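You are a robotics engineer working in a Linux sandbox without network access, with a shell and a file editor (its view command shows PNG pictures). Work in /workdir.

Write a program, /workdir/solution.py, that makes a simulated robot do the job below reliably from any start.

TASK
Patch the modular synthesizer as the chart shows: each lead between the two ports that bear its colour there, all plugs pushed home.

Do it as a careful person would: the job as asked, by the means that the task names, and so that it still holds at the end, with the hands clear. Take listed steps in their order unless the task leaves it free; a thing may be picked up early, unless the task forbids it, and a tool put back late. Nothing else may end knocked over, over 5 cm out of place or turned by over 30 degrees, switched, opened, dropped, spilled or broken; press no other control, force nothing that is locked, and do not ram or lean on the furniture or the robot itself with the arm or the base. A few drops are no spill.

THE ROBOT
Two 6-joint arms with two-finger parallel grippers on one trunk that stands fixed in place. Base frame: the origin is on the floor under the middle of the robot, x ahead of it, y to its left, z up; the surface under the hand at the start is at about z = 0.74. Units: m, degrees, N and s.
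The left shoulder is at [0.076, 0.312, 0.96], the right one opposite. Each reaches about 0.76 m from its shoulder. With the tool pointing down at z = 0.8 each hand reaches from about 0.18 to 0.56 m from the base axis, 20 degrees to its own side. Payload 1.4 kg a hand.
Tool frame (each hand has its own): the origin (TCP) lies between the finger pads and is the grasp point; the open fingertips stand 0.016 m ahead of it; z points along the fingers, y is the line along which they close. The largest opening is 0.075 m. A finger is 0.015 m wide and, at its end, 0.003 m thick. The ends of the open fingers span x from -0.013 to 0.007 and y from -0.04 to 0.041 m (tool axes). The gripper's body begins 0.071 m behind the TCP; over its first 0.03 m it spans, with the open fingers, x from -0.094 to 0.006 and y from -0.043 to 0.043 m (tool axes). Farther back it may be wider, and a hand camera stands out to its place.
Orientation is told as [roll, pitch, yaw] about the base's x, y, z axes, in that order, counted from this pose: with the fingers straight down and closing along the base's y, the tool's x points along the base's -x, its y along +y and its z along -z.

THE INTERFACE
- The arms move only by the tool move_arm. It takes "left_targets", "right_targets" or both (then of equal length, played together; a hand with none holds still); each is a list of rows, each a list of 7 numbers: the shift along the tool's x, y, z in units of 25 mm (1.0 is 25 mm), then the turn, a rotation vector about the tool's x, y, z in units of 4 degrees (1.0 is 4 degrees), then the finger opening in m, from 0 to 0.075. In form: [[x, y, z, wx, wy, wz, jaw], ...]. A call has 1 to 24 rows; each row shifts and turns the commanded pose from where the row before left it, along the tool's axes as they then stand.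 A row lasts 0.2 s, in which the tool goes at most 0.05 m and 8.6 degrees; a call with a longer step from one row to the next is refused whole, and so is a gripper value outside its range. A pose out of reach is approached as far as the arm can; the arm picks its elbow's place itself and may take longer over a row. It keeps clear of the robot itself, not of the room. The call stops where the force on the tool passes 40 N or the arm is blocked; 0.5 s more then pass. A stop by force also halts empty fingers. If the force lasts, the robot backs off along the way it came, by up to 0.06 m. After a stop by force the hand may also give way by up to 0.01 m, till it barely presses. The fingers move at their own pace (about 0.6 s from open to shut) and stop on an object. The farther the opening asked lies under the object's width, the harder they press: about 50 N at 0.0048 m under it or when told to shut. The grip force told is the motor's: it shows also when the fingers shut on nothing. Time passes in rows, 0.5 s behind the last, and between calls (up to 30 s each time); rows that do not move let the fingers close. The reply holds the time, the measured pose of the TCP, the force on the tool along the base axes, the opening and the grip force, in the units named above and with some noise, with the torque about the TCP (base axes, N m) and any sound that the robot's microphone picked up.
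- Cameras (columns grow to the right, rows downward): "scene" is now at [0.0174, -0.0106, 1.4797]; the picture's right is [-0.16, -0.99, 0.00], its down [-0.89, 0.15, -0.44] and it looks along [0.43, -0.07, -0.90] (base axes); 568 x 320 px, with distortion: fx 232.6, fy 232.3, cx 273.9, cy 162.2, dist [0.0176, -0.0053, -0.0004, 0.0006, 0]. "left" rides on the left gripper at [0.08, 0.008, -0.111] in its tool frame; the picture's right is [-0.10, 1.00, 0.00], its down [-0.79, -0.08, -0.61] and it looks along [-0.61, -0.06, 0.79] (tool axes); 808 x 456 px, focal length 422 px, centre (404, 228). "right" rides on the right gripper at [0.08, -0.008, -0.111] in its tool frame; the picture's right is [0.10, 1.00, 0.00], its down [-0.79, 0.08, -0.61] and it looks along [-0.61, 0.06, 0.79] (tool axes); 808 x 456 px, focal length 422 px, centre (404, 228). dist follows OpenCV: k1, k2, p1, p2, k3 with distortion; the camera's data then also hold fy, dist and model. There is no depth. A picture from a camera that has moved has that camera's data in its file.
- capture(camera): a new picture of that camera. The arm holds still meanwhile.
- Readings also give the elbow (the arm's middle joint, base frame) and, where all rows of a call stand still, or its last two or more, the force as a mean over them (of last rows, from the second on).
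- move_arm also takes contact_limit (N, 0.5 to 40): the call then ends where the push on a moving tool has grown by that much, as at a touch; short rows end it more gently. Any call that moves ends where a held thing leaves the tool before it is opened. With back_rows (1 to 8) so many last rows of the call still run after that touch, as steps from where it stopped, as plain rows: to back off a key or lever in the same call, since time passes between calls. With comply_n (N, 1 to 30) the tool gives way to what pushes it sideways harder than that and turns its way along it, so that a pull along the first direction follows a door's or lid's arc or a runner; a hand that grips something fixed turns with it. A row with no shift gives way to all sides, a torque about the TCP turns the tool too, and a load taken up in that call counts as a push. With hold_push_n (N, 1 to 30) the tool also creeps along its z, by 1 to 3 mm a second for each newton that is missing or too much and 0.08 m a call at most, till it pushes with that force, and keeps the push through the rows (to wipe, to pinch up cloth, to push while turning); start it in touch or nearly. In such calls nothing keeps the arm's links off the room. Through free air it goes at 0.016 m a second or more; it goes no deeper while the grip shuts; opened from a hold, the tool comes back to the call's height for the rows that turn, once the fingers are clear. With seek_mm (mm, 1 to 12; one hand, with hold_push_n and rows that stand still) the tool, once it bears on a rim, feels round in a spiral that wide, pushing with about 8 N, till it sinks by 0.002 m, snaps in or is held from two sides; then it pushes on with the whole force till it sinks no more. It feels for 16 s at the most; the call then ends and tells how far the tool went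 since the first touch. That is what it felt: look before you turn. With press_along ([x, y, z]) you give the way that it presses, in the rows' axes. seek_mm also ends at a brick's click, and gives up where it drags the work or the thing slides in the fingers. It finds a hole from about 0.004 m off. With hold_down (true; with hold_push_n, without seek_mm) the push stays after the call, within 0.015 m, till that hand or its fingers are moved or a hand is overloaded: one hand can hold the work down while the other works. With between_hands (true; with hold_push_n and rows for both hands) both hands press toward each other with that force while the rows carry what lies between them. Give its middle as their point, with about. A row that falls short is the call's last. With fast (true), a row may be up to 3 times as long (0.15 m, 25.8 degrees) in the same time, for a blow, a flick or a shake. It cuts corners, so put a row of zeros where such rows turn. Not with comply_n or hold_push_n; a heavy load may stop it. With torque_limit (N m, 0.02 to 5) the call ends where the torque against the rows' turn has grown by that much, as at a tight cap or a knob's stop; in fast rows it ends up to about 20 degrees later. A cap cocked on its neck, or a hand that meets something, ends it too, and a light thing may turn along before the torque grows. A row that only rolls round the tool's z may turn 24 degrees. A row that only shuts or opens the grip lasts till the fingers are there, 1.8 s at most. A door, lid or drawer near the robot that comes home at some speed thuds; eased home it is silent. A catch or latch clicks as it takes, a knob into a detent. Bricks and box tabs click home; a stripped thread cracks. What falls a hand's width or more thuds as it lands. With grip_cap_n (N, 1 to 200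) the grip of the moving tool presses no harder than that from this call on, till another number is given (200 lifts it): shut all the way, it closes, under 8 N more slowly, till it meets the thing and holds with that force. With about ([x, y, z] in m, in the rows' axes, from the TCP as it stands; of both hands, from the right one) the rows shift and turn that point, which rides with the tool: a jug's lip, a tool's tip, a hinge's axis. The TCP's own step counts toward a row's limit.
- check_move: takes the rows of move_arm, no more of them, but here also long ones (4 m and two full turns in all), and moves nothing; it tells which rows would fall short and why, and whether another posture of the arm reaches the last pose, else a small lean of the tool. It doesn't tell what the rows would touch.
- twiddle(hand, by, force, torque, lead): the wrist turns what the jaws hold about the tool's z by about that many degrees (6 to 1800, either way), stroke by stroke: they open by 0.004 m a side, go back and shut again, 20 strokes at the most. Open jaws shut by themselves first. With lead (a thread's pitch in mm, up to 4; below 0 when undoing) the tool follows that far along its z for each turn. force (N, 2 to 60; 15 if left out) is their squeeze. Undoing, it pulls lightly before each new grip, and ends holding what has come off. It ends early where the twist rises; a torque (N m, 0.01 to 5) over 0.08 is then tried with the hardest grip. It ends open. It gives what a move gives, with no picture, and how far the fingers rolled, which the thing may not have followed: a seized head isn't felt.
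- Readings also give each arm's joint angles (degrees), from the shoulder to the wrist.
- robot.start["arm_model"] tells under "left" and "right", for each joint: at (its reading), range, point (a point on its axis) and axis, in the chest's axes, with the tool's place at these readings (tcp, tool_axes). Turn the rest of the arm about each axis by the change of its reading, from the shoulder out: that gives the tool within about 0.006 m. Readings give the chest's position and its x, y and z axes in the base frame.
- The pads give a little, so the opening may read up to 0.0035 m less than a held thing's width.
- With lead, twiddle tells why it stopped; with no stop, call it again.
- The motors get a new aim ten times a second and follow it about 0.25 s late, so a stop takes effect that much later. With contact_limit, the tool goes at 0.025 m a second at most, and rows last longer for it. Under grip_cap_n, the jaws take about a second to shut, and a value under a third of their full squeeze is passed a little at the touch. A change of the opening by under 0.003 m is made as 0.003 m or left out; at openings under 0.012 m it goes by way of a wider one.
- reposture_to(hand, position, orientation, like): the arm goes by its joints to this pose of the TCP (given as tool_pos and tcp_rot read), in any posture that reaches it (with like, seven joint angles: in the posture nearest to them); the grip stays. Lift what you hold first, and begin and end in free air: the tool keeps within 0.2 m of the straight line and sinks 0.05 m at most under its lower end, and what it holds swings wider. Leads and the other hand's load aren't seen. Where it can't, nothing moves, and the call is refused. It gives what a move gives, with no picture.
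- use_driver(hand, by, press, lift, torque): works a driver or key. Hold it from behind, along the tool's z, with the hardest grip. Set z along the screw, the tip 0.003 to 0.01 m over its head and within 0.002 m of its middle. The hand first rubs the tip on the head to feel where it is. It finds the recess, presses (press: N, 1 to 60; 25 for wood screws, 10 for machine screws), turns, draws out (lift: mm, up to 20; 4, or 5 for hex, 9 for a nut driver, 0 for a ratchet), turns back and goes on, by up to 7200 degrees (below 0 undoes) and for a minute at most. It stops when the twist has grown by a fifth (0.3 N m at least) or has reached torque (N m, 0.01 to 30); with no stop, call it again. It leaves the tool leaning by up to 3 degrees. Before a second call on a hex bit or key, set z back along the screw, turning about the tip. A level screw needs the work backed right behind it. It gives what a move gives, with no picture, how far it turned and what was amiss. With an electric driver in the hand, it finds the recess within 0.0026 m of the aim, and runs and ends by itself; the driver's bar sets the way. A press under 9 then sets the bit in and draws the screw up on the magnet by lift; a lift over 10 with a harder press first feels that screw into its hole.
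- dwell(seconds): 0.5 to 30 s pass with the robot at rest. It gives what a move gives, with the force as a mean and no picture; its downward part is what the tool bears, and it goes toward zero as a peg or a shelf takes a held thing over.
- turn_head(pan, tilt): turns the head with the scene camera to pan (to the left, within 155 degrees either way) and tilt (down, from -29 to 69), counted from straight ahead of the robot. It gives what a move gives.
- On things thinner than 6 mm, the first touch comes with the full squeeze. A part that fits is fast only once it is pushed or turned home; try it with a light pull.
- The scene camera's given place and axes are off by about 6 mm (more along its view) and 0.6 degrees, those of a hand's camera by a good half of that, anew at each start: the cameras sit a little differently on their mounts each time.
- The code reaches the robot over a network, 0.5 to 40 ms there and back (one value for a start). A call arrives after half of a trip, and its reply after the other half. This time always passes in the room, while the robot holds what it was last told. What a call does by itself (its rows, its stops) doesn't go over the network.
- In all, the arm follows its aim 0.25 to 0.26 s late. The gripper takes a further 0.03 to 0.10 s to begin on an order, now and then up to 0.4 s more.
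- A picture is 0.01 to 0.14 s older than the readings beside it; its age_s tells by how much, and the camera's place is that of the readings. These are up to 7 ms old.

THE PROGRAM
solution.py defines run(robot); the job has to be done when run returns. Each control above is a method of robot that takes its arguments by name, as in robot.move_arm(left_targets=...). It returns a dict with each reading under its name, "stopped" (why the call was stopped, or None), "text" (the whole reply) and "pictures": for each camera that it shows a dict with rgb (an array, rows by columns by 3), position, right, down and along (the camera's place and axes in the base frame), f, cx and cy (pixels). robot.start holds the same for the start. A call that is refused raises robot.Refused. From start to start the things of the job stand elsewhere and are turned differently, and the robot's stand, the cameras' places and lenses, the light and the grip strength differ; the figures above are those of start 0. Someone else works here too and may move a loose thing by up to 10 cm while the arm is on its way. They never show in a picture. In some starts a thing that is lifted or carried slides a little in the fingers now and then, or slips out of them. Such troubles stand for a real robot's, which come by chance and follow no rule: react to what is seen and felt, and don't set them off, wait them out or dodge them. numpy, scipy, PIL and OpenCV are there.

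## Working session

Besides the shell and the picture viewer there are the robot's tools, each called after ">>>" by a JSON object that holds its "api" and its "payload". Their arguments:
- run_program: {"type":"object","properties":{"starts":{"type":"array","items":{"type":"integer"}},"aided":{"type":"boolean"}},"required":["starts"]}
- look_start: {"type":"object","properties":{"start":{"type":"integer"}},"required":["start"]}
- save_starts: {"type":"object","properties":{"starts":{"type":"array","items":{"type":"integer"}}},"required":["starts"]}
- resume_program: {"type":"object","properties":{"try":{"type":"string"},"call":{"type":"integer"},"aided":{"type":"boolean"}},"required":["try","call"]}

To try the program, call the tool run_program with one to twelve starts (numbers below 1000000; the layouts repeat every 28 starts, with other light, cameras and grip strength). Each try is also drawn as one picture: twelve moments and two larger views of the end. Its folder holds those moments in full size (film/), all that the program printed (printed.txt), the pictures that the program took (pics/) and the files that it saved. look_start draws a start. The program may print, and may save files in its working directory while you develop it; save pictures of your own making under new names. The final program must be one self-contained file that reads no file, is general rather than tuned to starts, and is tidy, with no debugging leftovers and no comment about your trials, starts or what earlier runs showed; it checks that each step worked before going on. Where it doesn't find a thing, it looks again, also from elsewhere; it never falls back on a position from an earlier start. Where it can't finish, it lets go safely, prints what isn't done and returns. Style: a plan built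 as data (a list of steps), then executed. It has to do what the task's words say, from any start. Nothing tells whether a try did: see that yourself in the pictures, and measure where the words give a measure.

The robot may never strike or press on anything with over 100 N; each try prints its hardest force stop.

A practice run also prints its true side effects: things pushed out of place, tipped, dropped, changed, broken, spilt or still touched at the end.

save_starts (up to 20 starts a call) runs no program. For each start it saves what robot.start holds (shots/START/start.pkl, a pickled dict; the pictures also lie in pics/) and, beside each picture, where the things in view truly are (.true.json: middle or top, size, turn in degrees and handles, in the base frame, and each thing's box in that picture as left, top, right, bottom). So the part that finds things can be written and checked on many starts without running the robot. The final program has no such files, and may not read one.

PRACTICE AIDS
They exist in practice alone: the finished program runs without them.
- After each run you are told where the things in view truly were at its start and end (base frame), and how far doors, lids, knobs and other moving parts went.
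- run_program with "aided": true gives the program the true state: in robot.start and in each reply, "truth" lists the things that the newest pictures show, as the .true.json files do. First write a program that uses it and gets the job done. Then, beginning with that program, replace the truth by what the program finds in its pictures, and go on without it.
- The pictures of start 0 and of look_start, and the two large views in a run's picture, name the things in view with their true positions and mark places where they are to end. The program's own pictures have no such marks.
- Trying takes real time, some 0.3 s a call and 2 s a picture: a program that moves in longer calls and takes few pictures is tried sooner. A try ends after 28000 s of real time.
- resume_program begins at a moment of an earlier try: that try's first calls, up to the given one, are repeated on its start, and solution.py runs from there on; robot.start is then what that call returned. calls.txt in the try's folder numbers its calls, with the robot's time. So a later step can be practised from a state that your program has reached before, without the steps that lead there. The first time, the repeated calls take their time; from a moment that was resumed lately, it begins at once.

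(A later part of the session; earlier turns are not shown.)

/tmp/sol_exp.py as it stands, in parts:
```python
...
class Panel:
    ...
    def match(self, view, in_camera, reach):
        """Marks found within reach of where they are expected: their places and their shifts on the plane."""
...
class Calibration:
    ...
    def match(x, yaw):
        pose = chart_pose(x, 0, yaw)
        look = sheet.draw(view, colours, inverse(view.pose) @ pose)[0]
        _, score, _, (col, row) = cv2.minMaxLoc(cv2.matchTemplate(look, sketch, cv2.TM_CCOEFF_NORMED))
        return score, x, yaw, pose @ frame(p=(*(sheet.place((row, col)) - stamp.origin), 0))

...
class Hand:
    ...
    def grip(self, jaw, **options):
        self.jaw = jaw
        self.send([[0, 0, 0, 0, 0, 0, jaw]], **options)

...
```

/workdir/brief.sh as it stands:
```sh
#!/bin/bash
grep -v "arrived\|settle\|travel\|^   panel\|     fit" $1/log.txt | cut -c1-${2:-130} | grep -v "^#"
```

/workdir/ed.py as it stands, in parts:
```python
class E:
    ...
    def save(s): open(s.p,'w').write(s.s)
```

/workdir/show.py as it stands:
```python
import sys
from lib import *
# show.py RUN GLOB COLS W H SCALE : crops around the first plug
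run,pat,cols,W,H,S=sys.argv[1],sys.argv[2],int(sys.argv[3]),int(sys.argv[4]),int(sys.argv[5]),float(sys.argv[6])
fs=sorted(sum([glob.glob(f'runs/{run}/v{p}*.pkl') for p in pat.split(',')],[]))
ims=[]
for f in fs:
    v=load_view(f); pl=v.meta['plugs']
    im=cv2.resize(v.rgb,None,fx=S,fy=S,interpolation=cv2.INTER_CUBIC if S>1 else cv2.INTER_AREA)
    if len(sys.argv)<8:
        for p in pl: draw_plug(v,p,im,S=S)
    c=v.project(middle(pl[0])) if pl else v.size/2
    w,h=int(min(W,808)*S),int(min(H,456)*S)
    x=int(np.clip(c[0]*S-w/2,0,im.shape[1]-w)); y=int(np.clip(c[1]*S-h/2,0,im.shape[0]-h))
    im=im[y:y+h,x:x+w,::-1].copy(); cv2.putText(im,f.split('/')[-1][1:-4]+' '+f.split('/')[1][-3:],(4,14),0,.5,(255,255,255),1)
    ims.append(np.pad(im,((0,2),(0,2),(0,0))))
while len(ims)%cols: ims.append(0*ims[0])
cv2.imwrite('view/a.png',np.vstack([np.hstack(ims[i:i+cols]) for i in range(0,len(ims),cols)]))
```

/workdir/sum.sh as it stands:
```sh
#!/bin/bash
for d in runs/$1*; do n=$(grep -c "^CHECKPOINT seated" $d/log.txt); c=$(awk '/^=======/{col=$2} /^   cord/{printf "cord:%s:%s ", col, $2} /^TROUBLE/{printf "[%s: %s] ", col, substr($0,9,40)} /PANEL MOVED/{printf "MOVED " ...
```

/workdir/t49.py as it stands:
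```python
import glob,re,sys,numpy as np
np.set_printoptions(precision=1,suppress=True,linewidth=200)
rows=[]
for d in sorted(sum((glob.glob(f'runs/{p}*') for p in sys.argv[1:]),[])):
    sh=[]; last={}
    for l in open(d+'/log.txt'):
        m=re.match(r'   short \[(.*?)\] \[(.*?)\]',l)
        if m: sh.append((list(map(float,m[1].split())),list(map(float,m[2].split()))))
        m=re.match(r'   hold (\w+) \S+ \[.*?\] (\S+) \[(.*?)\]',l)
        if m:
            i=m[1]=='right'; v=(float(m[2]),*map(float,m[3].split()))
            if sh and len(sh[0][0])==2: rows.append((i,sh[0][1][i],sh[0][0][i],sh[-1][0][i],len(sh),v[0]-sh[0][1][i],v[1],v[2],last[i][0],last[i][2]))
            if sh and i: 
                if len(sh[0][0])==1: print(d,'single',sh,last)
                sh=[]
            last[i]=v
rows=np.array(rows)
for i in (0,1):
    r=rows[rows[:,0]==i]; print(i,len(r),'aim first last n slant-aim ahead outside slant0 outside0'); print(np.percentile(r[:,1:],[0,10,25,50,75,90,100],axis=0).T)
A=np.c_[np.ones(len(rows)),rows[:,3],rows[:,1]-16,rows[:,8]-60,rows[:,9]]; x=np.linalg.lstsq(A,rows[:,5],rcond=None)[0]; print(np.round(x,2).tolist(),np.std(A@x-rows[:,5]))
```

>>> {"api": "run_program", "payload": {"starts": [599984,599985,599986,599987,599988,599989,599990,599991,599992,599993]}}

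```text
start 599984: the program ran to its end; ended at 727 s after 578 calls; force stops 0; side effects: none; picture: runs/059_start599984/film.png
truly, at the start (base frame, m): red patch lead middle [0.325, 0.353, 0.751]; red plug middle [0.306, 0.256, 0.754], turned 31.0 degrees; red plug middle [0.344, 0.256, 0.754], turned 89.0 degrees; orange patch lead middle [0.398, 0.353, 0.751]; orange plug middle [0.378, 0.256, 0.754], turned 38.0 degrees; orange plug middle [0.416, 0.256, 0.754], turned 161.0 degrees; yellow patch lead middle [0.36, -0.352, 0.751]; yellow plug middle [0.34, -0.256, 0.754], turned 92.0 degrees; yellow plug middle [0.378, -0.256, 0.754], turned 144.0 degrees; green patch lead middle [0.43, -0.352, 0.751]; green plug middle [0.41, -0.256, 0.754], turned 165.0 degrees; green plug middle [0.448, -0.255, 0.754], turned 21.0 degrees; blue patch lead middle [0.254, 0.353, 0.751]; blue plug middle [0.234, 0.256, 0.754], turned 37.0 degrees; blue plug middle [0.272, 0.256, 0.754], turned 50.0 degrees; purple patch lead middle [0.22, -0.353, 0.751]
truly, at the end (base frame, m): red patch lead middle [0.403, 0.128, 0.813]; red plug middle [0.367, 0.075, 0.799], turned 108.0 degrees; red plug middle [0.336, 0.139, 0.799], turned 149.0 degrees; orange patch lead middle [0.382, 0.085, 0.814]; orange plug middle [0.372, 0.135, 0.799], turned 146.0 degrees; orange plug middle [0.328, 0.048, 0.799], turned 95.0 degrees; yellow patch lead middle [0.387, 0.029, 0.824]; yellow plug middle [0.361, 0.014, 0.799], turned 44.0 degrees; yellow plug middle [0.331, 0.078, 0.799], turned 85.0 degrees; green patch lead middle [0.378, 0.017, 0.835]; green plug middle [0.355, -0.047, 0.799], turned 44.0 degrees; green plug middle [0.334, 0.109, 0.799], turned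 86.0 degrees; blue patch lead middle [0.389, -0.053, 0.824]; blue plug middle [0.316, -0.074, 0.799], turned 113.0 degrees; blue plug middle [0.358, -0.016, 0.799], turned 142.0 degrees; purple patch lead middle [0.387, -0.041, 0.841]

start 599985: the program ran to its end; ended at 810 s after 622 calls; force stops 0; side effects: none; picture: runs/059_start599985/film.png
truly, at the start (base frame, m): red patch lead middle [0.349, 0.317, 0.751]; red plug middle [0.344, 0.219, 0.754], turned 39.0 degrees; red plug middle [0.381, 0.224, 0.754], turned 97.0 degrees; orange patch lead middle [0.421, 0.327, 0.751]; orange plug middle [0.415, 0.229, 0.754], turned 46.0 degrees; orange plug middle [0.453, 0.234, 0.754], turned 169.0 degrees; yellow patch lead middle [0.392, -0.439, 0.751]; yellow plug middle [0.374, -0.343, 0.754], turned 91.0 degrees; yellow plug middle [0.412, -0.343, 0.754], turned 143.0 degrees; green patch lead middle [0.462, -0.44, 0.751]; green plug middle [0.444, -0.343, 0.754], turned 164.0 degrees; green plug middle [0.482, -0.344, 0.754], turned 20.0 degrees; blue patch lead middle [0.278, 0.308, 0.751]; blue plug middle [0.273, 0.209, 0.754], turned 46.0 degrees; blue plug middle [0.31, 0.214, 0.754], turned 58.0 degrees; purple patch lead middle [0.252, -0.438, 0.751]
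truly, at the end (base frame, m): red patch lead middle [0.42, 0.058, 0.82]; red plug middle [0.367, 0.082, 0.799], turned 135.0 degrees; red plug middle [0.399, 0.019, 0.799], turned 91.0 degrees; orange patch lead middle [0.43, 0.024, 0.818]; orange plug middle [0.403, 0.08, 0.799], turned 130.0 degrees; orange plug middle [0.361, -0.009, 0.799], turned 80.0 degrees; yellow patch lead middle [0.413, -0.03, 0.819]; yellow plug middle [0.395, -0.042, 0.799], turned 27.0 degrees; yellow plug middle [0.363, 0.021, 0.799], turned 103.0 degrees; green patch lead middle [0.416, -0.037, 0.834]; green plug middle [0.391, -0.103, 0.799], turned 33.0 degrees; green plug middle [0.365, 0.051, 0.799], turned 98.0 degrees; blue patch lead middle [0.425, -0.104, 0.825]; blue plug middle [0.353, -0.131, 0.799], turned 123.0 degrees; blue plug middle [0.393, -0.073, 0.799], turned 134.0 degrees; purple patch lead middle [0.424, -0.096, 0.832]

start 599986: the program ran to its end; ended at 1051 s after 799 calls; force stops 0; side effects: white patch a is still touched; picture: runs/059_start599986/film.png
truly, at the start (base frame, m): red patch lead middle [0.383, 0.348, 0.751]; red plug middle [0.345, 0.258, 0.754], turned 19.0 degrees; red plug middle [0.382, 0.25, 0.754], turned 78.0 degrees; orange patch lead middle [0.455, 0.334, 0.751]; orange plug middle [0.416, 0.243, 0.754], turned 26.0 degrees; orange plug middle [0.453, 0.235, 0.754], turned 149.0 degrees; yellow patch lead middle [0.389, -0.452, 0.751]; yellow plug middle [0.382, -0.354, 0.754], turned 85.0 degrees; yellow plug middle [0.42, -0.358, 0.754], turned 136.0 degrees; green patch lead middle [0.458, -0.461, 0.751]; green plug middle [0.451, -0.362, 0.754], turned 157.0 degrees; green plug middle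 [0.489, -0.367, 0.754], turned 14.0 degrees; blue patch lead middle [0.314, 0.364, 0.751]; blue plug middle [0.275, 0.273, 0.754], turned 26.0 degrees; blue plug middle [0.312, 0.265, 0.754], turned 38.0 degrees; purple patch lead middle [0.25, -0.435, 0.751]
truly, at the end (base frame, m): red patch lead middle [0.431, 0.075, 0.814]; orange patch lead middle [0.409, 0.027, 0.82]; yellow patch lead middle [0.378, -0.442, 0.757]; yellow plug middle [0.367, -0.484, 0.755], turned 173.0 degrees; yellow plug middle [0.408, -0.348, 0.76], turned 46.0 degrees; green patch lead middle [0.405, -0.04, 0.825]; blue patch lead middle [0.422, -0.106, 0.834]; blue plug middle [0.349, -0.13, 0.799], turned 132.0 degrees; purple patch lead middle [0.417, -0.099, 0.851]; purple plug middle [0.382, -0.163, 0.799], turned 45.0 degrees; white patch lead middle [0.41, -0.4, 0.758]; white plug middle [0.349, -0.328, 0.755], turned 47.0 degrees; white plug middle [0.363, -0.316, 0.755], turned 19.0 degrees; wide lead board middle [0.358, -0.415, 0.744], turned -97.0 degrees; modular synthesizer middle [0.395, -0.057, 0.77], turned -95.0 degrees; short lead board middle [0.377, 0.316, 0.744], turned -102.0 degrees
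Could not patch the yellow lead: the hanging plug is not to be seen.

start 599987: the program ran to its end; ended at 748 s after 608 calls; force stops 0; side effects: none; picture: runs/059_start599987/film.png
truly, at the start (base frame, m): red patch lead middle [0.393, 0.347, 0.751]; red plug middle [0.358, 0.255, 0.754], turned 21.0 degrees; red plug middle [0.395, 0.249, 0.754], turned 79.0 degrees; orange patch lead middle [0.465, 0.334, 0.751]; orange plug middle [0.429, 0.242, 0.754], turned 28.0 degrees; orange plug middle [0.466, 0.236, 0.754], turned 151.0 degrees; yellow patch lead middle [0.401, -0.407, 0.751]; yellow plug middle [0.382, -0.311, 0.754], turned 92.0 degrees; yellow plug middle [0.42, -0.311, 0.754], turned 143.0 degrees; green patch lead middle [0.471, -0.407, 0.751]; green plug middle [0.452, -0.31, 0.754], turned 164.0 degrees; green plug middle [0.49, -0.31, 0.754], turned 21.0 degrees; blue patch lead middle [0.323, 0.36, 0.751]; blue plug middle [0.287, 0.268, 0.754], turned 27.0 degrees; blue plug middle [0.324, 0.262, 0.754], turned 39.0 degrees; purple patch lead middle [0.261, -0.407, 0.751]
truly, at the end (base frame, m): red patch lead middle [0.425, 0.055, 0.814]; red plug middle [0.371, 0.081, 0.799], turned 135.0 degrees; red plug middle [0.406, 0.019, 0.799], turned 97.0 degrees; orange patch lead middle [0.438, 0.025, 0.818]; orange plug middle [0.407, 0.08, 0.799], turned 134.0 degrees; orange plug middle [0.369, -0.01, 0.799], turned 96.0 degrees; yellow patch lead middle [0.427, -0.032, 0.822]; yellow plug middle [0.404, -0.042, 0.799], turned 27.0 degrees; yellow plug middle [0.37, 0.02, 0.799], turned 87.0 degrees; green patch lead middle [0.411, -0.043, 0.824]; green plug middle [0.402, -0.103, 0.799], turned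 46.0 degrees; green plug middle [0.371, 0.05, 0.799], turned 84.0 degrees; blue patch lead middle [0.435, -0.103, 0.827]; blue plug middle [0.365, -0.133, 0.799], turned 115.0 degrees; blue plug middle [0.403, -0.072, 0.799], turned 136.0 degrees; purple patch lead middle [0.435, -0.097, 0.835]

start 599988: the program ran to its end; ended at 767 s after 622 calls; force stops 0; side effects: none; picture: runs/059_start599988/film.png
truly, at the start (base frame, m): red patch lead middle [0.339, 0.321, 0.751]; red plug middle [0.352, 0.223, 0.754], turned 50.0 degrees; red plug middle [0.388, 0.236, 0.754], turned 108.0 degrees; orange patch lead middle [0.407, 0.344, 0.751]; orange plug middle [0.42, 0.247, 0.754], turned 57.0 degrees; orange plug middle [0.456, 0.259, 0.754], turned -180.0 degrees; yellow patch lead middle [0.386, -0.451, 0.751]; yellow plug middle [0.375, -0.353, 0.754], turned 87.0 degrees; yellow plug middle [0.413, -0.356, 0.754], turned 139.0 degrees; green patch lead middle [0.456, -0.457, 0.751]; green plug middle [0.444, -0.359, 0.754], turned 160.0 degrees; green plug middle [0.482, -0.362, 0.754], turned 17.0 degrees; blue patch lead middle [0.271, 0.298, 0.751]; blue plug middle [0.284, 0.2, 0.754], turned 56.0 degrees; blue plug middle [0.32, 0.212, 0.754], turned 69.0 degrees; purple patch lead middle [0.246, -0.44, 0.751]
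truly, at the end (base frame, m): red patch lead middle [0.392, 0.056, 0.814]; red plug middle [0.336, 0.079, 0.799], turned 149.0 degrees; red plug middle [0.374, 0.019, 0.799], turned 96.0 degrees; orange patch lead middle [0.402, 0.03, 0.823]; orange plug middle [0.372, 0.08, 0.799], turned 146.0 degrees; orange plug middle [0.338, -0.012, 0.799], turned 94.0 degrees; yellow patch lead middle [0.395, -0.031, 0.824]; yellow plug middle [0.375, -0.042, 0.799], turned 28.0 degrees; yellow plug middle [0.338, 0.018, 0.799], turned 84.0 degrees; green patch lead middle [0.38, -0.041, 0.827]; green plug middle [0.376, -0.103, 0.799], turned 45.0 degrees; green plug middle [0.337, 0.049, 0.799], turned 84.0 degrees; blue patch lead middle [0.41, -0.103, 0.825]; blue plug middle [0.341, -0.134, 0.799], turned 110.0 degrees; blue plug middle [0.375, -0.073, 0.799], turned 151.0 degrees; purple patch lead middle [0.407, -0.098, 0.833]

start 599989: the program ran to its end; ended at 741 s after 588 calls; force stops 0; side effects: none; picture: runs/059_start599989/film.png
truly, at the start (base frame, m): red patch lead middle [0.375, 0.355, 0.751]; red plug middle [0.349, 0.26, 0.754], turned 27.0 degrees; red plug middle [0.387, 0.257, 0.754], turned 85.0 degrees; orange patch lead middle [0.448, 0.349, 0.751]; orange plug middle [0.421, 0.254, 0.754], turned 34.0 degrees; orange plug middle [0.459, 0.251, 0.754], turned 157.0 degrees; yellow patch lead middle [0.399, -0.413, 0.751]; yellow plug middle [0.374, -0.318, 0.754], turned 95.0 degrees; yellow plug middle [0.412, -0.315, 0.754], turned 147.0 degrees; green patch lead middle [0.469, -0.409, 0.751]; green plug middle [0.444, -0.313, 0.754], turned 168.0 degrees; green plug middle [0.482, -0.311, 0.754], turned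 25.0 degrees; blue patch lead middle [0.304, 0.361, 0.751]; blue plug middle [0.278, 0.265, 0.754], turned 33.0 degrees; blue plug middle [0.315, 0.263, 0.754], turned 45.0 degrees; purple patch lead middle [0.26, -0.422, 0.751]
truly, at the end (base frame, m): red patch lead middle [0.391, 0.053, 0.816]; red plug middle [0.338, 0.078, 0.799], turned 137.0 degrees; red plug middle [0.371, 0.016, 0.799], turned 82.0 degrees; orange patch lead middle [0.403, 0.023, 0.817]; orange plug middle [0.374, 0.077, 0.799], turned 135.0 degrees; orange plug middle [0.334, -0.013, 0.799], turned 81.0 degrees; yellow patch lead middle [0.391, -0.031, 0.821]; yellow plug middle [0.369, -0.045, 0.799], turned 52.0 degrees; yellow plug middle [0.336, 0.017, 0.799], turned 88.0 degrees; green patch lead middle [0.385, -0.042, 0.836]; green plug middle [0.367, -0.106, 0.799], turned 29.0 degrees; green plug middle [0.337, 0.048, 0.799], turned 98.0 degrees; blue patch lead middle [0.401, -0.106, 0.828]; blue plug middle [0.33, -0.135, 0.799], turned 126.0 degrees; blue plug middle [0.368, -0.075, 0.799], turned 129.0 degrees; purple patch lead middle [0.398, -0.097, 0.839]

start 599990: the program ran to its end; ended at 725 s after 563 calls; force stops 0; side effects: none; picture: runs/059_start599990/film.png
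truly, at the start (base frame, m): red patch lead middle [0.396, 0.338, 0.751]; red plug middle [0.353, 0.25, 0.754], turned 16.0 degrees; red plug middle [0.389, 0.24, 0.754], turned 74.0 degrees; orange patch lead middle [0.466, 0.32, 0.751]; orange plug middle [0.422, 0.231, 0.754], turned 23.0 degrees; orange plug middle [0.459, 0.221, 0.754], turned 146.0 degrees; yellow patch lead middle [0.375, -0.426, 0.751]; yellow plug middle [0.363, -0.328, 0.754], turned 88.0 degrees; yellow plug middle [0.401, -0.331, 0.754], turned 140.0 degrees; green patch lead middle [0.445, -0.431, 0.751]; green plug middle [0.433, -0.333, 0.754], turned 161.0 degrees; green plug middle [0.471, -0.335, 0.754], turned 17.0 degrees; blue patch lead middle [0.327, 0.357, 0.751]; blue plug middle [0.283, 0.269, 0.754], turned 23.0 degrees; blue plug middle [0.32, 0.259, 0.754], turned 35.0 degrees; purple patch lead middle [0.236, -0.417, 0.751]
truly, at the end (base frame, m): red patch lead middle [0.401, 0.071, 0.816]; red plug middle [0.339, 0.077, 0.799], turned 135.0 degrees; red plug middle [0.373, 0.015, 0.799], turned 84.0 degrees; orange patch lead middle [0.402, 0.02, 0.82]; orange plug middle [0.375, 0.076, 0.799], turned 128.0 degrees; orange plug middle [0.335, -0.014, 0.799], turned 94.0 degrees; yellow patch lead middle [0.397, -0.027, 0.825]; yellow plug middle [0.37, -0.046, 0.799], turned 44.0 degrees; yellow plug middle [0.337, 0.016, 0.799], turned 100.0 degrees; green patch lead middle [0.377, -0.046, 0.826]; green plug middle [0.368, -0.107, 0.799], turned 49.0 degrees; green plug middle [0.338, 0.047, 0.799], turned 85.0 degrees; blue patch lead middle [0.402, -0.108, 0.828]; blue plug middle [0.331, -0.136, 0.799], turned 114.0 degrees; blue plug middle [0.369,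 -0.077, 0.799], turned 144.0 degrees; purple patch lead middle [0.4, -0.1, 0.835]

start 599991: the program ran to its end; ended at 938 s after 735 calls; force stops 0; side effects: none; picture: runs/059_start599991/film.png
truly, at the start (base frame, m): red patch lead middle [0.347, 0.324, 0.751]; red plug middle [0.348, 0.226, 0.754], turned 43.0 degrees; red plug middle [0.385, 0.234, 0.754], turned 101.0 degrees; orange patch lead middle [0.418, 0.339, 0.751]; orange plug middle [0.419, 0.24, 0.754], turned 50.0 degrees; orange plug middle [0.456, 0.248, 0.754], turned 173.0 degrees; yellow patch lead middle [0.401, -0.426, 0.751]; yellow plug middle [0.362, -0.336, 0.754], turned 104.0 degrees; yellow plug middle [0.399, -0.328, 0.754], turned 156.0 degrees; green patch lead middle [0.469, -0.412, 0.751]; green plug middle [0.43, -0.321, 0.754], turned 177.0 degrees; green plug middle [0.467, -0.313, 0.754], turned 33.0 degrees; blue patch lead middle [0.277, 0.311, 0.751]; blue plug middle [0.277, 0.212, 0.754], turned 49.0 degrees; blue plug middle [0.315, 0.22, 0.754], turned 61.0 degrees; purple patch lead middle [0.264, -0.456, 0.751]
truly, at the end (base frame, m): red patch lead middle [0.411, 0.066, 0.809]; red plug middle [0.362, 0.091, 0.799], turned 150.0 degrees; red plug middle [0.394, 0.028, 0.799], turned 98.0 degrees; orange patch lead middle [0.434, 0.042, 0.83]; orange plug middle [0.398, 0.089, 0.799], turned -171.0 degrees; orange plug middle [0.356, 0.0, 0.799], turned 109.0 degrees; yellow patch lead middle [0.411, -0.018, 0.822]; yellow plug middle [0.39, -0.032, 0.799], turned 46.0 degrees; yellow plug middle [0.358, 0.03, 0.799], turned 85.0 degrees; green patch lead middle [0.405, -0.029, 0.835]; green plug middle [0.387, -0.093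, 0.799], turned 46.0 degrees; green plug middle [0.36, 0.061, 0.799], turned 85.0 degrees; blue patch lead middle [0.421, -0.096, 0.828]; blue plug middle [0.349, -0.122, 0.799], turned 132.0 degrees; blue plug middle [0.389, -0.063, 0.799], turned 135.0 degrees; purple patch lead middle [0.419, -0.089, 0.841]

start 599992: the program ran to its end; ended at 733 s after 578 calls; force stops 0; side effects: none; picture: runs/059_start599992/film.png
truly, at the start (base frame, m): red patch lead middle [0.36, 0.347, 0.751]; red plug middle [0.346, 0.249, 0.754], turned 34.0 degrees; red plug middle [0.384, 0.251, 0.754], turned 92.0 degrees; orange patch lead middle [0.433, 0.35, 0.751]; orange plug middle [0.418, 0.253, 0.754], turned 41.0 degrees; orange plug middle [0.456, 0.254, 0.754], turned 164.0 degrees; yellow patch lead middle [0.39, -0.416, 0.751]; yellow plug middle [0.368, -0.32, 0.754], turned 94.0 degrees; yellow plug middle [0.406, -0.319, 0.754], turned 145.0 degrees; green patch lead middle [0.46, -0.414, 0.751]; green plug middle [0.438, -0.318, 0.754], turned 166.0 degrees; green plug middle [0.476, -0.316, 0.754], turned 23.0 degrees; blue patch lead middle [0.289, 0.344, 0.751]; blue plug middle [0.274, 0.246, 0.754], turned 40.0 degrees; blue plug middle [0.312, 0.248, 0.754], turned 52.0 degrees; purple patch lead middle [0.25, -0.42, 0.751]
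truly, at the end (base frame, m): red patch lead middle [0.419, 0.057, 0.814]; red plug middle [0.364, 0.081, 0.799], turned 134.0 degrees; red plug middle [0.4, 0.019, 0.799], turned 97.0 degrees; orange patch lead middle [0.432, 0.028, 0.817]; orange plug middle [0.4, 0.08, 0.799], turned 135.0 degrees; orange plug middle [0.364, -0.011, 0.799], turned 97.0 degrees; yellow patch lead middle [0.421, -0.027, 0.822]; yellow plug middle [0.4, -0.041, 0.799], turned 47.0 degrees; yellow plug middle [0.364, 0.019, 0.799], turned 86.0 degrees; green patch lead middle [0.414, -0.039, 0.834]; green plug middle [0.4, -0.103, 0.799], turned 31.0 degrees; green plug middle [0.364, 0.05, 0.799], turned 85.0 degrees; blue patch lead middle [0.43, -0.096, 0.827]; blue plug middle [0.364, -0.133, 0.799], turned 114.0 degrees; blue plug middle [0.4, -0.072, 0.799], turned 153.0 degrees; purple patch lead middle [0.43, -0.103, 0.841]

start 599993: the program ran to its end; ended at 725 s after 576 calls; force stops 0; side effects: none; picture: runs/059_start599993/film.png
truly, at the start (base frame, m): red patch lead middle [0.373, 0.334, 0.751]; red plug middle [0.346, 0.24, 0.754], turned 27.0 degrees; red plug middle [0.384, 0.236, 0.754], turned 85.0 degrees; orange patch lead middle [0.445, 0.328, 0.751]; orange plug middle [0.418, 0.234, 0.754], turned 34.0 degrees; orange plug middle [0.456, 0.23, 0.754], turned 157.0 degrees; yellow patch lead middle [0.414, -0.415, 0.751]; yellow plug middle [0.389, -0.319, 0.754], turned 95.0 degrees; yellow plug middle [0.427, -0.317, 0.754], turned 147.0 degrees; green patch lead middle [0.484, -0.411, 0.751]; green plug middle [0.459, -0.315, 0.754], turned 168.0 degrees; green plug middle [0.497, -0.313, 0.754], turned 24.0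 degrees; blue patch lead middle [0.302, 0.34, 0.751]; blue plug middle [0.275, 0.246, 0.754], turned 33.0 degrees; blue plug middle [0.312, 0.242, 0.754], turned 45.0 degrees; purple patch lead middle [0.274, -0.423, 0.751]
truly, at the end (base frame, m): red patch lead middle [0.415, 0.067, 0.815]; red plug middle [0.358, 0.087, 0.799], turned 131.0 degrees; red plug middle [0.399, 0.029, 0.799], turned 88.0 degrees; orange patch lead middle [0.427, 0.042, 0.823]; orange plug middle [0.393, 0.09, 0.799], turned 134.0 degrees; orange plug middle [0.366, -0.004, 0.799], turned 92.0 degrees; yellow patch lead middle [0.424, -0.02, 0.823]; yellow plug middle [0.404, -0.032, 0.799], turned 26.0 degrees; yellow plug middle [0.363, 0.026, 0.799], turned 103.0 degrees; green patch lead middle [0.41, -0.031, 0.826]; green plug middle [0.41, -0.092, 0.799], turned 50.0 degrees; green plug middle [0.36, 0.056, 0.799], turned 95.0 degrees; blue patch lead middle [0.445, -0.094, 0.825]; blue plug middle [0.377, -0.126, 0.799], turned 113.0 degrees; blue plug middle [0.407, -0.062, 0.799], turned 143.0 degrees; purple patch lead middle [0.44, -0.084, 0.835]
```

```bash
cd /workdir; ./sum.sh 059; python3 t49.py 059
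```

```text
059_start599984 seats=14 taken=7 wall=7 nose=1  faults {} 0  
059_start599985 seats=14 taken=8 wall=8 nose=0 [yellow: a plug has slipped out]  faults {} 0  
059_start599986 seats=10 taken=11 wall=7 nose=0 [yellow: the hanging plug is not to be seen] [yellow: the hanging plug is not to be seen] [yellow: the hanging plug is not to be seen] [yellow: the hanging plug is not to be seen] [yellow: the yellow plug is no longer there] [yellow: the hanging plug is not to be seen] [yellow: the hanging plug is not to be seen] [white: the hanging plug is not to be seen] [white: the hanging plug is not to be seen] [white: the hanging plug is not to be seen] [white: the hanging plug is not to be seen] [white: the fingers did not close on the plug]   Could not patch the yellow lead: the hanging plug is not to be seen.
059_start599987 seats=14 taken=7 wall=7 nose=0  faults {} 0  
059_start599988 seats=14 taken=7 wall=7 nose=0 [white: the fingers did not close on the plug] [white: the fingers did not close on the plug]  faults {} 0  
059_start599989 seats=14 taken=7 wall=7 nose=0  faults {} 0  
059_start599990 seats=14 taken=7 wall=7 nose=0  faults {} 0  
059_start599991 seats=14 taken=9 wall=8 nose=26 cord:orange:279 MOVED cord:orange:333 [orange: the plug does not go home] cord:orange:258  faults {} 0  
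059_start599992 seats=14 taken=7 wall=7 nose=0  faults {} 0  
059_start599993 seats=14 taken=7 wall=7 nose=0  faults {} 0  
runs/059_start599985 single [([4.7], [16.0]), ([1.1], [16.0]), ([-0.9], [16.0])] {False: (18.7, 17.1, 0.5), True: (17.4, 16.1, 2.6)}
runs/059_start599986 single [([9.8], [16.0]), ([8.0], [16.0]), ([-1.7], [16.0])] {False: (8.1, 16.2, 9.9), True: (18.4, 14.5, 2.7)}
runs/059_start599991 single [([5.1], [16.0]), ([0.7], [16.0])] {False: (15.4, 16.5, -2.4), True: (25.4, 13.8, 2.4)}
0 69 aim first last n slant-aim ahead outside slant0 outside0
[[16.  16.  16.  16.  16.  16.  16. ]
 [ 0.9  1.7  2.7  5.4  8.9 11.  13.6]
 [-3.8 -1.9 -1.  -0.1  0.6  0.8  8.2]
 [ 2.   3.   3.   4.   4.   5.   5. ]
 [-4.5 -0.1  2.6  4.6  7.2  8.8 27.7]
 [11.4 13.2 14.2 14.9 15.9 17.1 19.3]
 [-3.3 -0.4  1.3  2.1  2.7  3.9  6. ]
 [55.4 56.1 56.3 60.  62.6 64.4 65.5]
 [-5.6 -2.6 -1.4  0.5  1.2  1.6  3.5]]
1 69 aim first last n slant-aim ahead outside slant0 outside0
[[16.  16.  16.  16.  16.  16.  16. ]
 [ 1.2  2.4  3.4  6.1 11.2 12.5 14.7]
 [-5.1 -2.6 -1.4 -0.2  0.4  0.8  1. ]
 [ 2.   3.   3.   4.   4.   5.   5. ]
 [-7.2 -0.8  1.1  3.7  6.3  8.4 10.7]
 [11.7 13.3 13.9 14.6 15.4 16.4 17.9]
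 [-1.1  0.3  1.   2.3  2.6  3.1  5. ]
 [55.2 56.2 56.5 57.2 60.6 64.2 65.9]
 [-6.2 -4.  -1.9  0.3  1.   1.2  1.6]]
[4.94, 1.85, -0.0, 0.1, -0.53] 3.1492993102698215
```

View /workdir/runs/059_start599986/film.png

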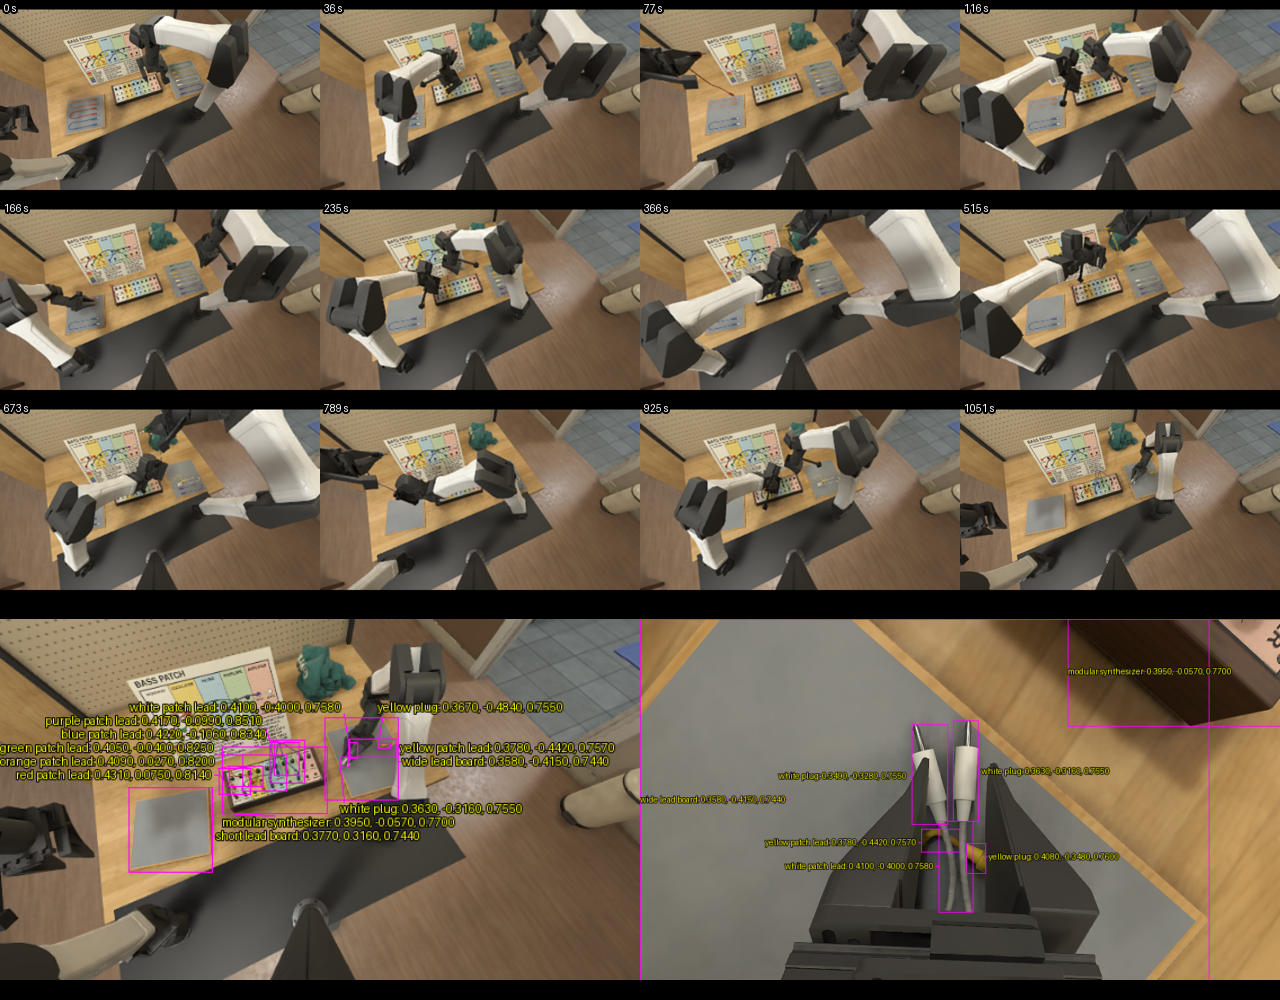

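```bash
cd /workdir && ./brief.sh runs/059_start599986 150 | awk '/======= yellow/{p=1} p' | head -90
```

```text
======= yellow
   search: no pose in reach is clear
   plug purple 0.62 [ 0.2529 -0.3338  0.7532] [0.13 0.99 0.04] 
   plug purple 0.61 [ 0.2907 -0.3385  0.7526] [0.13 0.99 0.06] 
   plug white 0.75 [ 0.3226 -0.3426  0.7519] [0.13 0.99 0.06] 
   plug white 0.74 [ 0.3606 -0.3472  0.7529] [0.12 0.99 0.06] 
   plug white 0.42 [ 0.4014 -0.4564  0.7524] [-0.56  0.83  0.03] 
   plug white 0.42 [ 0.4289 -0.4906  0.7508] [-0.52  0.85  0.09] 
   plug green 0.6 [ 0.4618 -0.3598  0.753 ] [0.13 0.99 0.02] 
   plug green 0.58 [ 0.4997 -0.3647  0.7525] [0.12 0.99 0.02] 
   plug yellow 0.7 [ 0.3923 -0.3513  0.7525] [0.12 0.99 0.06] 
   plug yellow 0.69 [ 0.4303 -0.356   0.7522] [0.11 0.99 0.08] 
   plug yellow 0.7 [ 0.3931 -0.3532  0.7528] [0.12 0.99 0.08] 
   plug yellow 0.67 [ 0.4313 -0.3579  0.7524] [ 0.14  0.99 -0.04] 
   plug yellow 0.69 [ 0.3933 -0.3539  0.7562] [ 0.14  0.99 -0.07] 
   plug yellow 0.69 [ 0.4309 -0.3584  0.7549] [ 0.16  0.99 -0.02] 
CHECKPOINT picked 212
   hanging 0.72 [ 1.4  5.1 -1.4] [-0.03  0.16 -0.99] [-23.2  -1.4  88. ] 
   hanging 0.68 [ 2.7 -1.7 -0.9] [-0.01  0.11 -0.99] [-23.4  -2.1  42.8] 
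   hanging 0.65 [ 2.3 -4.4 -0.5] [ 0.04  0.02 -1.  ] [-1.3 -2.5  6.8] 
   hanging 0.68 [-0.2 -0.1  0. ] [ 0.03  0.03 -1.  ] [ 0.6 -3.3 -0.1] 
   caught 0.56 61.7 [13.1  0.6]
CHECKPOINT taken 231
   hold left True [ 6.9 -0.1 19. ] 61.3 [12.9  0.9] tilt 49.5 
   hold right True [ 6.6  0.2 20.6] 56.4 [13.6  1.3] tilt 45.2 
CHECKPOINT wall 237
   short [11.2  3.5] [16. 16.] [np.float64(-0.1), np.float64(-4.6)]
   short [10.7  2.2] [16. 16.] [np.float64(0.2), np.float64(-4.4)]
   short [7.8 1.3] [16. 16.] [np.float64(1.9), np.float64(-4.3)]
   short [0.6 0.1] [16. 16.] [np.float64(4.0), np.float64(-3.0)]
   hold left True [-1.8  0.1 26.3] 33.2 [13.2  6. ] tilt 21.6 
   hold right True [-2.   0.1 26.6] 18.4 [14.5  2.7] tilt 7.0 
CHECKPOINT wall 248
   short [9.8] [16.] [np.float64(0.3)]
   short [8.] [16.] [np.float64(-0.0)]
   short [-1.7] [16.] [np.float64(1.5)]
   hold left True [-11.5   0.2  29.4] 8.1 [16.2  9.9] tilt 3.5 
   hold right True [-2.  -0.  26.7] 18.3 [14.6  2.7] tilt 7.2 
   hanging 0.52 [42.4 21.6 21.6] [-0.52 -0.04 -0.86] [-46.2  49.7  84.5] 
   hanging 0.56 [ 6.4 -1.7  0.5] [-0.4   0.21 -0.89] [-23.1  -2.1  45. ] 
   hanging 0.54 [-1.5 -3.6 -0.8] [-0.3   0.02 -0.95] [ 0.3 -5.7  2.7] 
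   caught 0.4 62.5 [16.7 -1.3]
CHECKPOINT taken 273
   hold left True [ 7.3 -0.4 18.9] 14.7 [ 9.5 -9.2] tilt 3.1 
   hold right True [-1.8  0.1 26.6] 18.0 [14.6  2.4] tilt 7.0 
   hanging 0.15 [-35.4 -30.1 -28.6] [-0.22  0.04 -0.98] [ -3.  -46.2 111.5] 
   hanging 0.43 [55.2 85.5 56.8] [-0.29 -0.01 -0.96] [-54.   91.9  25.2] 
   hanging 0.47 [62.  80.3 58.5] [-0.32  0.   -0.95] [-59.1  95.4  31.8] 
   hanging 0.12 [30.6 16.4  1.5] [-0.26 -0.03 -0.97] [-22.1  31.2  39.7] 
   hanging 0.55 [48.7 -5.5 16.3] [-0.37 -0.08 -0.92] [-47.8  37.1  58.5] 
   hanging 0.29 [-8.   0.7 -1.8] [-0.58 -0.06 -0.81] [ 2.7 -7.1  2.1] 
TROUBLE the hanging plug is not to be seen
CHECKPOINT trouble 291
   hanging 0.45 [31.9 27.4 24.5] [-0.51 -0.21 -0.83] [-43.7  48.4  84.5] 
   hanging 0.63 [27.7 31.3 25.6] [-0.7  -0.02 -0.71] [-42.2  48.3  82.6] 
   hanging 0.55 [13.  -9.2 -1. ] [-0.53 -0.   -0.85] [-24.3  -1.9  53.6] 
   hanging 0.56 [ 1.2  1.3 -1.7] [-0.41 -0.11 -0.91] [6.4 0.4 2. ] 
   caught 0.39 64.1 [15.6 -1.6]
CHECKPOINT taken 307
   hold left True [ 6.7 -0.3 19.3] 15.3 [ 9.9 -8.3] tilt 2.5 
   hold right True [-1.7  0.2 26.6] 17.2 [14.7  2.1] tilt 4.5 
   hanging 0.17 [ 4.5 37.2 -2.8] [ 0.13  0.   -0.99] [-8.3 28.4 70.7] 
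   hanging 0.63 [70.9 73.7 57.5] [-0.58 -0.12 -0.81] [-71.1 109.2  67.6] 
   hanging 0.36 [ -2.2 -25.2  -3.7] [-0.33  0.2  -0.92] [-23.1 -26.   55.5] 
   hanging 0.54 [-21.2   3.5  -4.6] [-0.17  0.29 -0.94] [ -7.2 -21.1  25. ] 
   hanging 0.55 [-0.4 -3.4 -0.6] [ 0.21 -0.32 -0.92] [ 5.8 -1.4 -2.4] 
   caught 0.4 42.0 [16.3 -0. ]
CHECKPOINT taken 329
   hold left True [ 9.3  0.7 17. ] 17.3 [  8.7 -11.2] tilt 4.5 
   hold right True [-1.8  0.1 26.9] 18.7 [14.9  2.7] tilt 5.9 
   hanging 0.15 [11.3 31.2 -6.5] [ 0.    0.16 -0.99] [-12.8  29.1  81.4] 
   hanging 0.62 [64.7 75.1 55.7] [-0.58 -0.1  -0.81] [-70.  105.8  62.4] 
   hanging 0.23 [-15.8  -9.3  -4.1] [-0.15 -0.41 -0.9 ] [ -9.5 -20.9  30.9] 
   hanging 0.54 [-23.4   5.3  -4.4] [-0.12  0.33 -0.94] [ -5.5 -22.8  22.4] 
   hanging 0.56 [-1.2 -1.7 -0.7] [-0.18  0.16 -0.97] [ 4.2 -0.7  3.3] 
   caught 0.39 67.5 [16.4 -0.4]
CHECKPOINT taken 351
   hold left True [11.   0.6 15.8] 32.2 [ 11.3 -10.7] tilt 19.5 
   hold right True [-1.7  0.1 27.4] 16.5 [15.4  2.1] tilt 3.8 
   hanging 0.18 [-6.6 46.  -2. ] [ 0.14 -0.   -0.99] [-1.7 27.5 57.2] 
   hanging 0.65 [62.  60.7 56.5] [-0.43 -0.2  -0.88] [-70.6  93.8  68.1] 
   hanging 0.52 [-12.3  12.6  -5.9] [-0.22  0.2  -0.96] [-4.  -7.  28.3] 
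   hanging 0.56 [-3.9  2.5 -0.3] [-0.17  0.1  -0.98] [ 5.2 -2.7 -2.2] 
   caught 0.4 36.3 [15.1 -1.3]
CHECKPOINT taken 373
   hold left True [ 9.5  0.2 14.4] 15.1 [  5.8 -12.5] tilt 2.4 
   hold right True [-1.6  0.1 27.2] 17.3 [15.3  2.3] tilt 5.7 
   hanging 0.18 [11.5 32.3 -4.4] [-0.03  0.16 -0.99] [-10.4  28.9  79.9] 
   hanging 0.22 [45.1 64.4 60.7] [-0.13 -0.38 -0.91] [-66.   81.4  48.6] 
   hanging 0.21 [19.8 78.2 55.8] [-0.29 -0.24 -0.93] [-50.8  73.3  28.4] 
```

```bash
cd /workdir && ls runs/059_start599986 | grep "^v02[3-9]\|^v03[0-1]" | tr '\n' ' '; python3 show.py 059_start599986 '024[5-7]*left*,025[5-9]*left*,026*,027[0-9]*,030[0-9]*,031[0-2]*left*' 6 240 240 1
```

```text
v0231_caught_yellow.pkl v0236_before_yellow_left+.pkl v0236_before_yellow_left.pkl v0236_before_yellow_right+.pkl v0236_before_yellow_right.pkl v0247_after_yellow_left+.pkl v0247_after_yellow_left.pkl v0247_after_yellow_right+.pkl v0247_after_yellow_right.pkl v0257_after_yellow_left+.pkl v0257_after_yellow_left.pkl v0257_after_yellow_right+.pkl v0257_after_yellow_right.pkl v0263_hang_yellow.pkl v0266_hang_yellow.pkl v0269_hang_yellow.pkl v0273_caught_yellow.pkl v0278_before_yellow_left+.pkl v0278_before_yellow_left.pkl v0278_before_yellow_right+.pkl v0278_before_yellow_right.pkl v0284_hang_yellow.pkl v0287_hang_yellow.pkl v0290_hang_yellow.pkl v0297_hang_yellow.pkl v0300_hang_yellow.pkl v0303_hang_yellow.pkl v0307_caught_yellow.pkl v0312_before_yellow_left+.pkl v0312_before_yellow_left.pkl v0312_before_yellow_right+.pkl v0312_before_yellow_right.pkl v0318_hang_yellow.pkl 
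```

View /workdir/view/a.png

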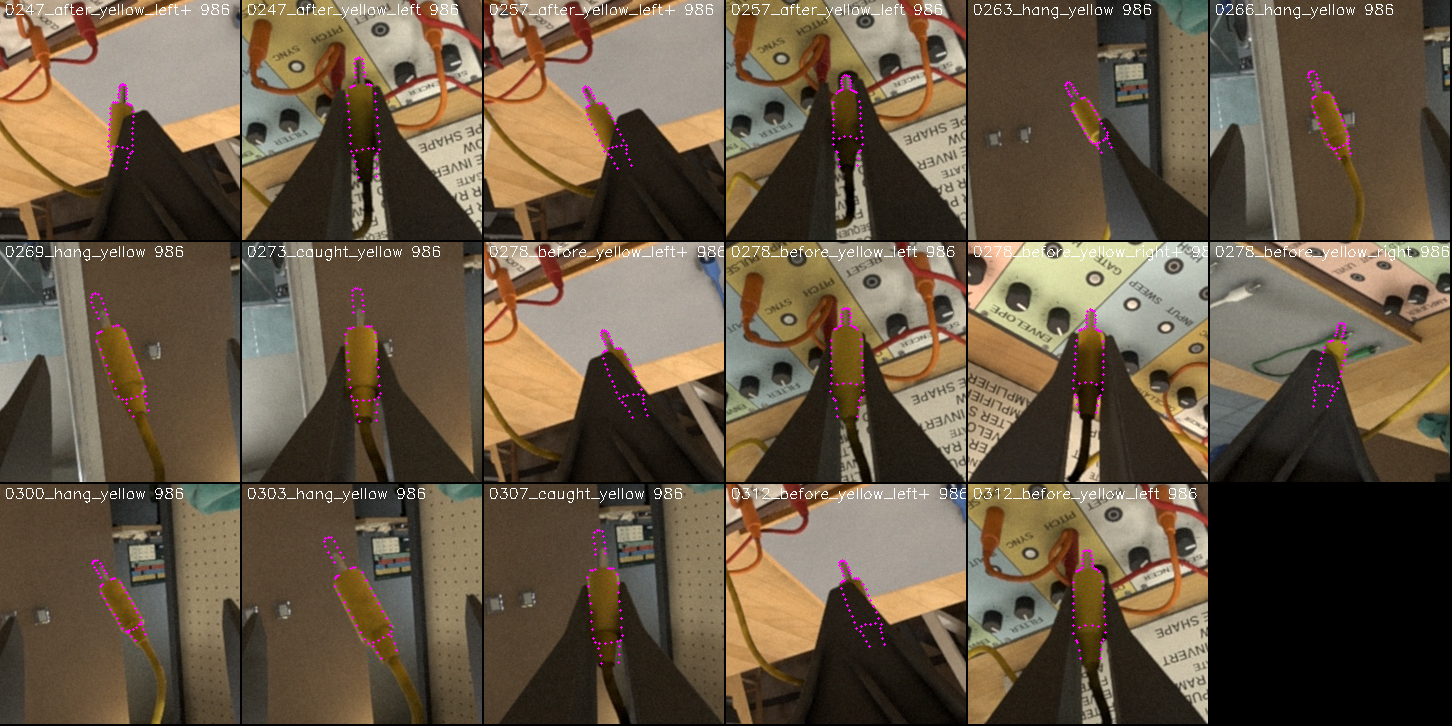

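```bash
cd /workdir && cat > t51.py <<'EOF'
import glob,re,sys,numpy as np
import cv2
np.set_printoptions(precision=1,suppress=True,linewidth=200)
rows=[]
for d in sorted(sum((glob.glob(f'runs/{p}*') for p in sys.argv[1:]),[])):
    sh=[]; last={}; col=''; grip=[0,0]; hard=[0,0]
    for l in open(d+'/log.txt'):
        if l.startswith('======='): col=l.split()[1]
        m=re.match(r"#\d+ move_arm .*'grip_cap_n': 3\} L .* w(\S+)/(\S+) R .* w(\S+)/(\S+)",l)
        if m: grip=[float(m[2]),float(m[4])]
        m=re.match(r'   short \[(.*?)\] \[(.*?)\](.*)',l)
        if m: sh.append((list(map(float,m[1].split())),list(map(float,m[2].split())),list(map(float,re.findall(r'\((.*?)\)',m[3]))) or [0,0]))
        if l.startswith('TROUBLE') and sh: print(d,col,'SLIP',last,sh); sh=[]
        m=re.match(r'   hold (\w+) \S+ \[.*?\] (\S+) \[(.*?)\]',l)
        if m:
            i=m[1]=='right'; v=(float(m[2]),*map(float,m[3].split()))
            if sh and len(sh[0][0])==2 and last[i][0]>45: rows.append((i,(col in('red','orange','blue'))==bool(i),*last[i],sh[0][0][i],sh[0][2][i],sh[-1][2][i],grip[i],*v,int(d[-2:])))
            if sh and i: sh=[]
            last[i]=v
rows=np.array(rows); np.save('/tmp/sw.npy',rows)
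print('hand caught slant0 ahead0 out0 short z0 z1 grip | slant ahead out start')
o=np.argsort(-rows[:,11]); print(rows[o[:22]])
im=np.full((600,1400,3),255,np.uint8)
for k,(a,b) in enumerate(((4,11),(4,5),(3,5),(4,9),(6,11),(8,5))):
    x,y=rows[:,a],rows[:,b]; ox,oy=(k%3)*460+40,(k//3)*300+270
    for r,xx,yy in zip(rows,x,y): cv2.circle(im,(int(ox+(xx-x.min())/np.ptp(x)*400),int(oy-(yy-y.min())/np.ptp(y)*250)),3,(255,0,0) if r[0] else (0,0,255),-1 if r[1] else 1)
    cv2.putText(im,f'{a}:{x.min()}..{x.max()} vs {b}:{y.min()}..{y.max()}',(ox,oy+22),0,.5,0,1)
cv2.imwrite('view/a.png',im)
EOF
python3 t51.py 059 053 048 044 054 055 056
```

```text
runs/053_start500039 yellow SLIP {False: (17.9, 14.0, 1.8), True: (15.6, 15.6, 2.7)} [([1.4], [11.0], [0, 0]), ([1.4], [11.0], [0, 0]), ([1.3], [11.0], [0, 0]), ([0.7], [11.0], [0, 0])]
runs/053_start500044 green SLIP {False: (25.0, 13.0, 2.7), True: (23.9, 15.3, 3.2)} [([2.5], [16.0], [0, 0]), ([2.1], [16.0], [0, 0]), ([1.6], [16.0], [0, 0]), ([1.6], [16.0], [0, 0]), ([-0.1], [16.0], [0, 0])]
runs/053_start500051 yellow SLIP {False: (61.1, 15.8, -0.4), True: (56.6, 14.4, 0.6)} [([12.6, 9.9], [16.0, 16.0], [0, 0]), ([10.6, 3.9], [16.0, 16.0], [0, 0]), ([6.7, 0.6], [16.0, 16.0], [0, 0])]
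runs/059_start599985 yellow SLIP {False: (61.3, 16.5, -0.7), True: (56.2, 15.2, 0.7)} [([13.6, 3.8], [16.0, 16.0], [-0.7, -4.8]), ([12.0, 2.4], [16.0, 16.0], [0.7, -5.0]), ([8.2, 0.8], [16.0, 16.0], [2.1, -4.4])]
hand caught slant0 ahead0 out0 short z0 z1 grip | slant ahead out start
[[ 1.   1.  60.2 13.7 -5.  14.1  0.   0.   7.  23.1 11.7  8.4 45. ]
 [ 0.   1.  63.7 16.5  4.4  4.6  0.   0.   6.5 24.3 19.8  6.3 40. ]
 [ 0.   1.  61.3 12.9  0.9 11.2 -0.1  4.   6.8 33.2 13.2  6.  86. ]
 [ 0.   1.  61.8 16.2  0.1 10.9  0.   0.   7.6 28.6 15.9  5.9 40. ]
 [ 0.   1.  64.7 15.4  4.1  4.4  0.   0.   7.1 24.3 18.4  5.5 44. ]
 [ 0.   1.  61.2 15.8 -0.3  9.   0.5  2.2  6.8 29.3 15.9  5.4 51. ]
 [ 0.   1.  64.4 13.9  3.3  3.9 -1.1 -0.9  7.3 24.5 16.3  5.2 91. ]
 [ 0.   1.  63.4 16.5  3.5  2.2 -2.  -1.4  6.4 20.6 19.3  5.1 89. ]
 [ 1.   1.  62.  14.9  0.2 13.4 -1.6  4.6  6.9 23.3 15.2  5.  89. ]
 [ 0.   1.  60.  14.3  0.3  8.8 -1.3  1.1  6.9 23.6 15.3  4.8 90. ]
 [ 0.   1.  63.4 14.7  1.3  9.  -1.4 -2.4  6.3 25.5 15.4  4.8 85. ]
 [ 0.   1.  62.1 15.4 -0.1 10.7  0.   0.   7.  24.9 15.   4.7 41. ]
 [ 0.   1.  65.6 16.4  3.   4.1  0.   0.   6.4 20.7 18.6  4.7 51. ]
 [ 0.   1.  64.3 16.6  3.2  3.1  0.   0.   6.6 18.1 19.1  4.4 41. ]
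 [ 0.   1.  64.  16.3  2.6 10.5  0.   0.   6.1 24.  18.2  4.4 39. ]
 [ 1.   1.  61.6 14.5 -0.6 12.3  0.   0.   6.1 14.8 15.   4.3 40. ]
 [ 0.   1.  63.3 14.4  2.1  0.9 -1.9 -2.   7.2 24.6 16.1  4.  90. ]
 [ 0.   1.  64.4 15.1  2.2  4.4  2.6  2.9  6.4 19.8 17.2  4.  93. ]
 [ 0.   0.  55.9 14.5  2.1  2.7  0.   0.   7.  21.1 15.8  3.9 41. ]
 [ 0.   1.  63.9 15.1  2.1  1.7 -5.1 -4.1  6.8 22.9 17.2  3.9 92. ]
 [ 1.   0.  56.9 14.   1.   6.2  0.4 -0.2  7.7 18.2 15.   3.7 88. ]
 [ 1.   0.  56.1 13.8  1.4  7.6  0.   0.   6.4 20.9 14.4  3.7 40. ]]
```

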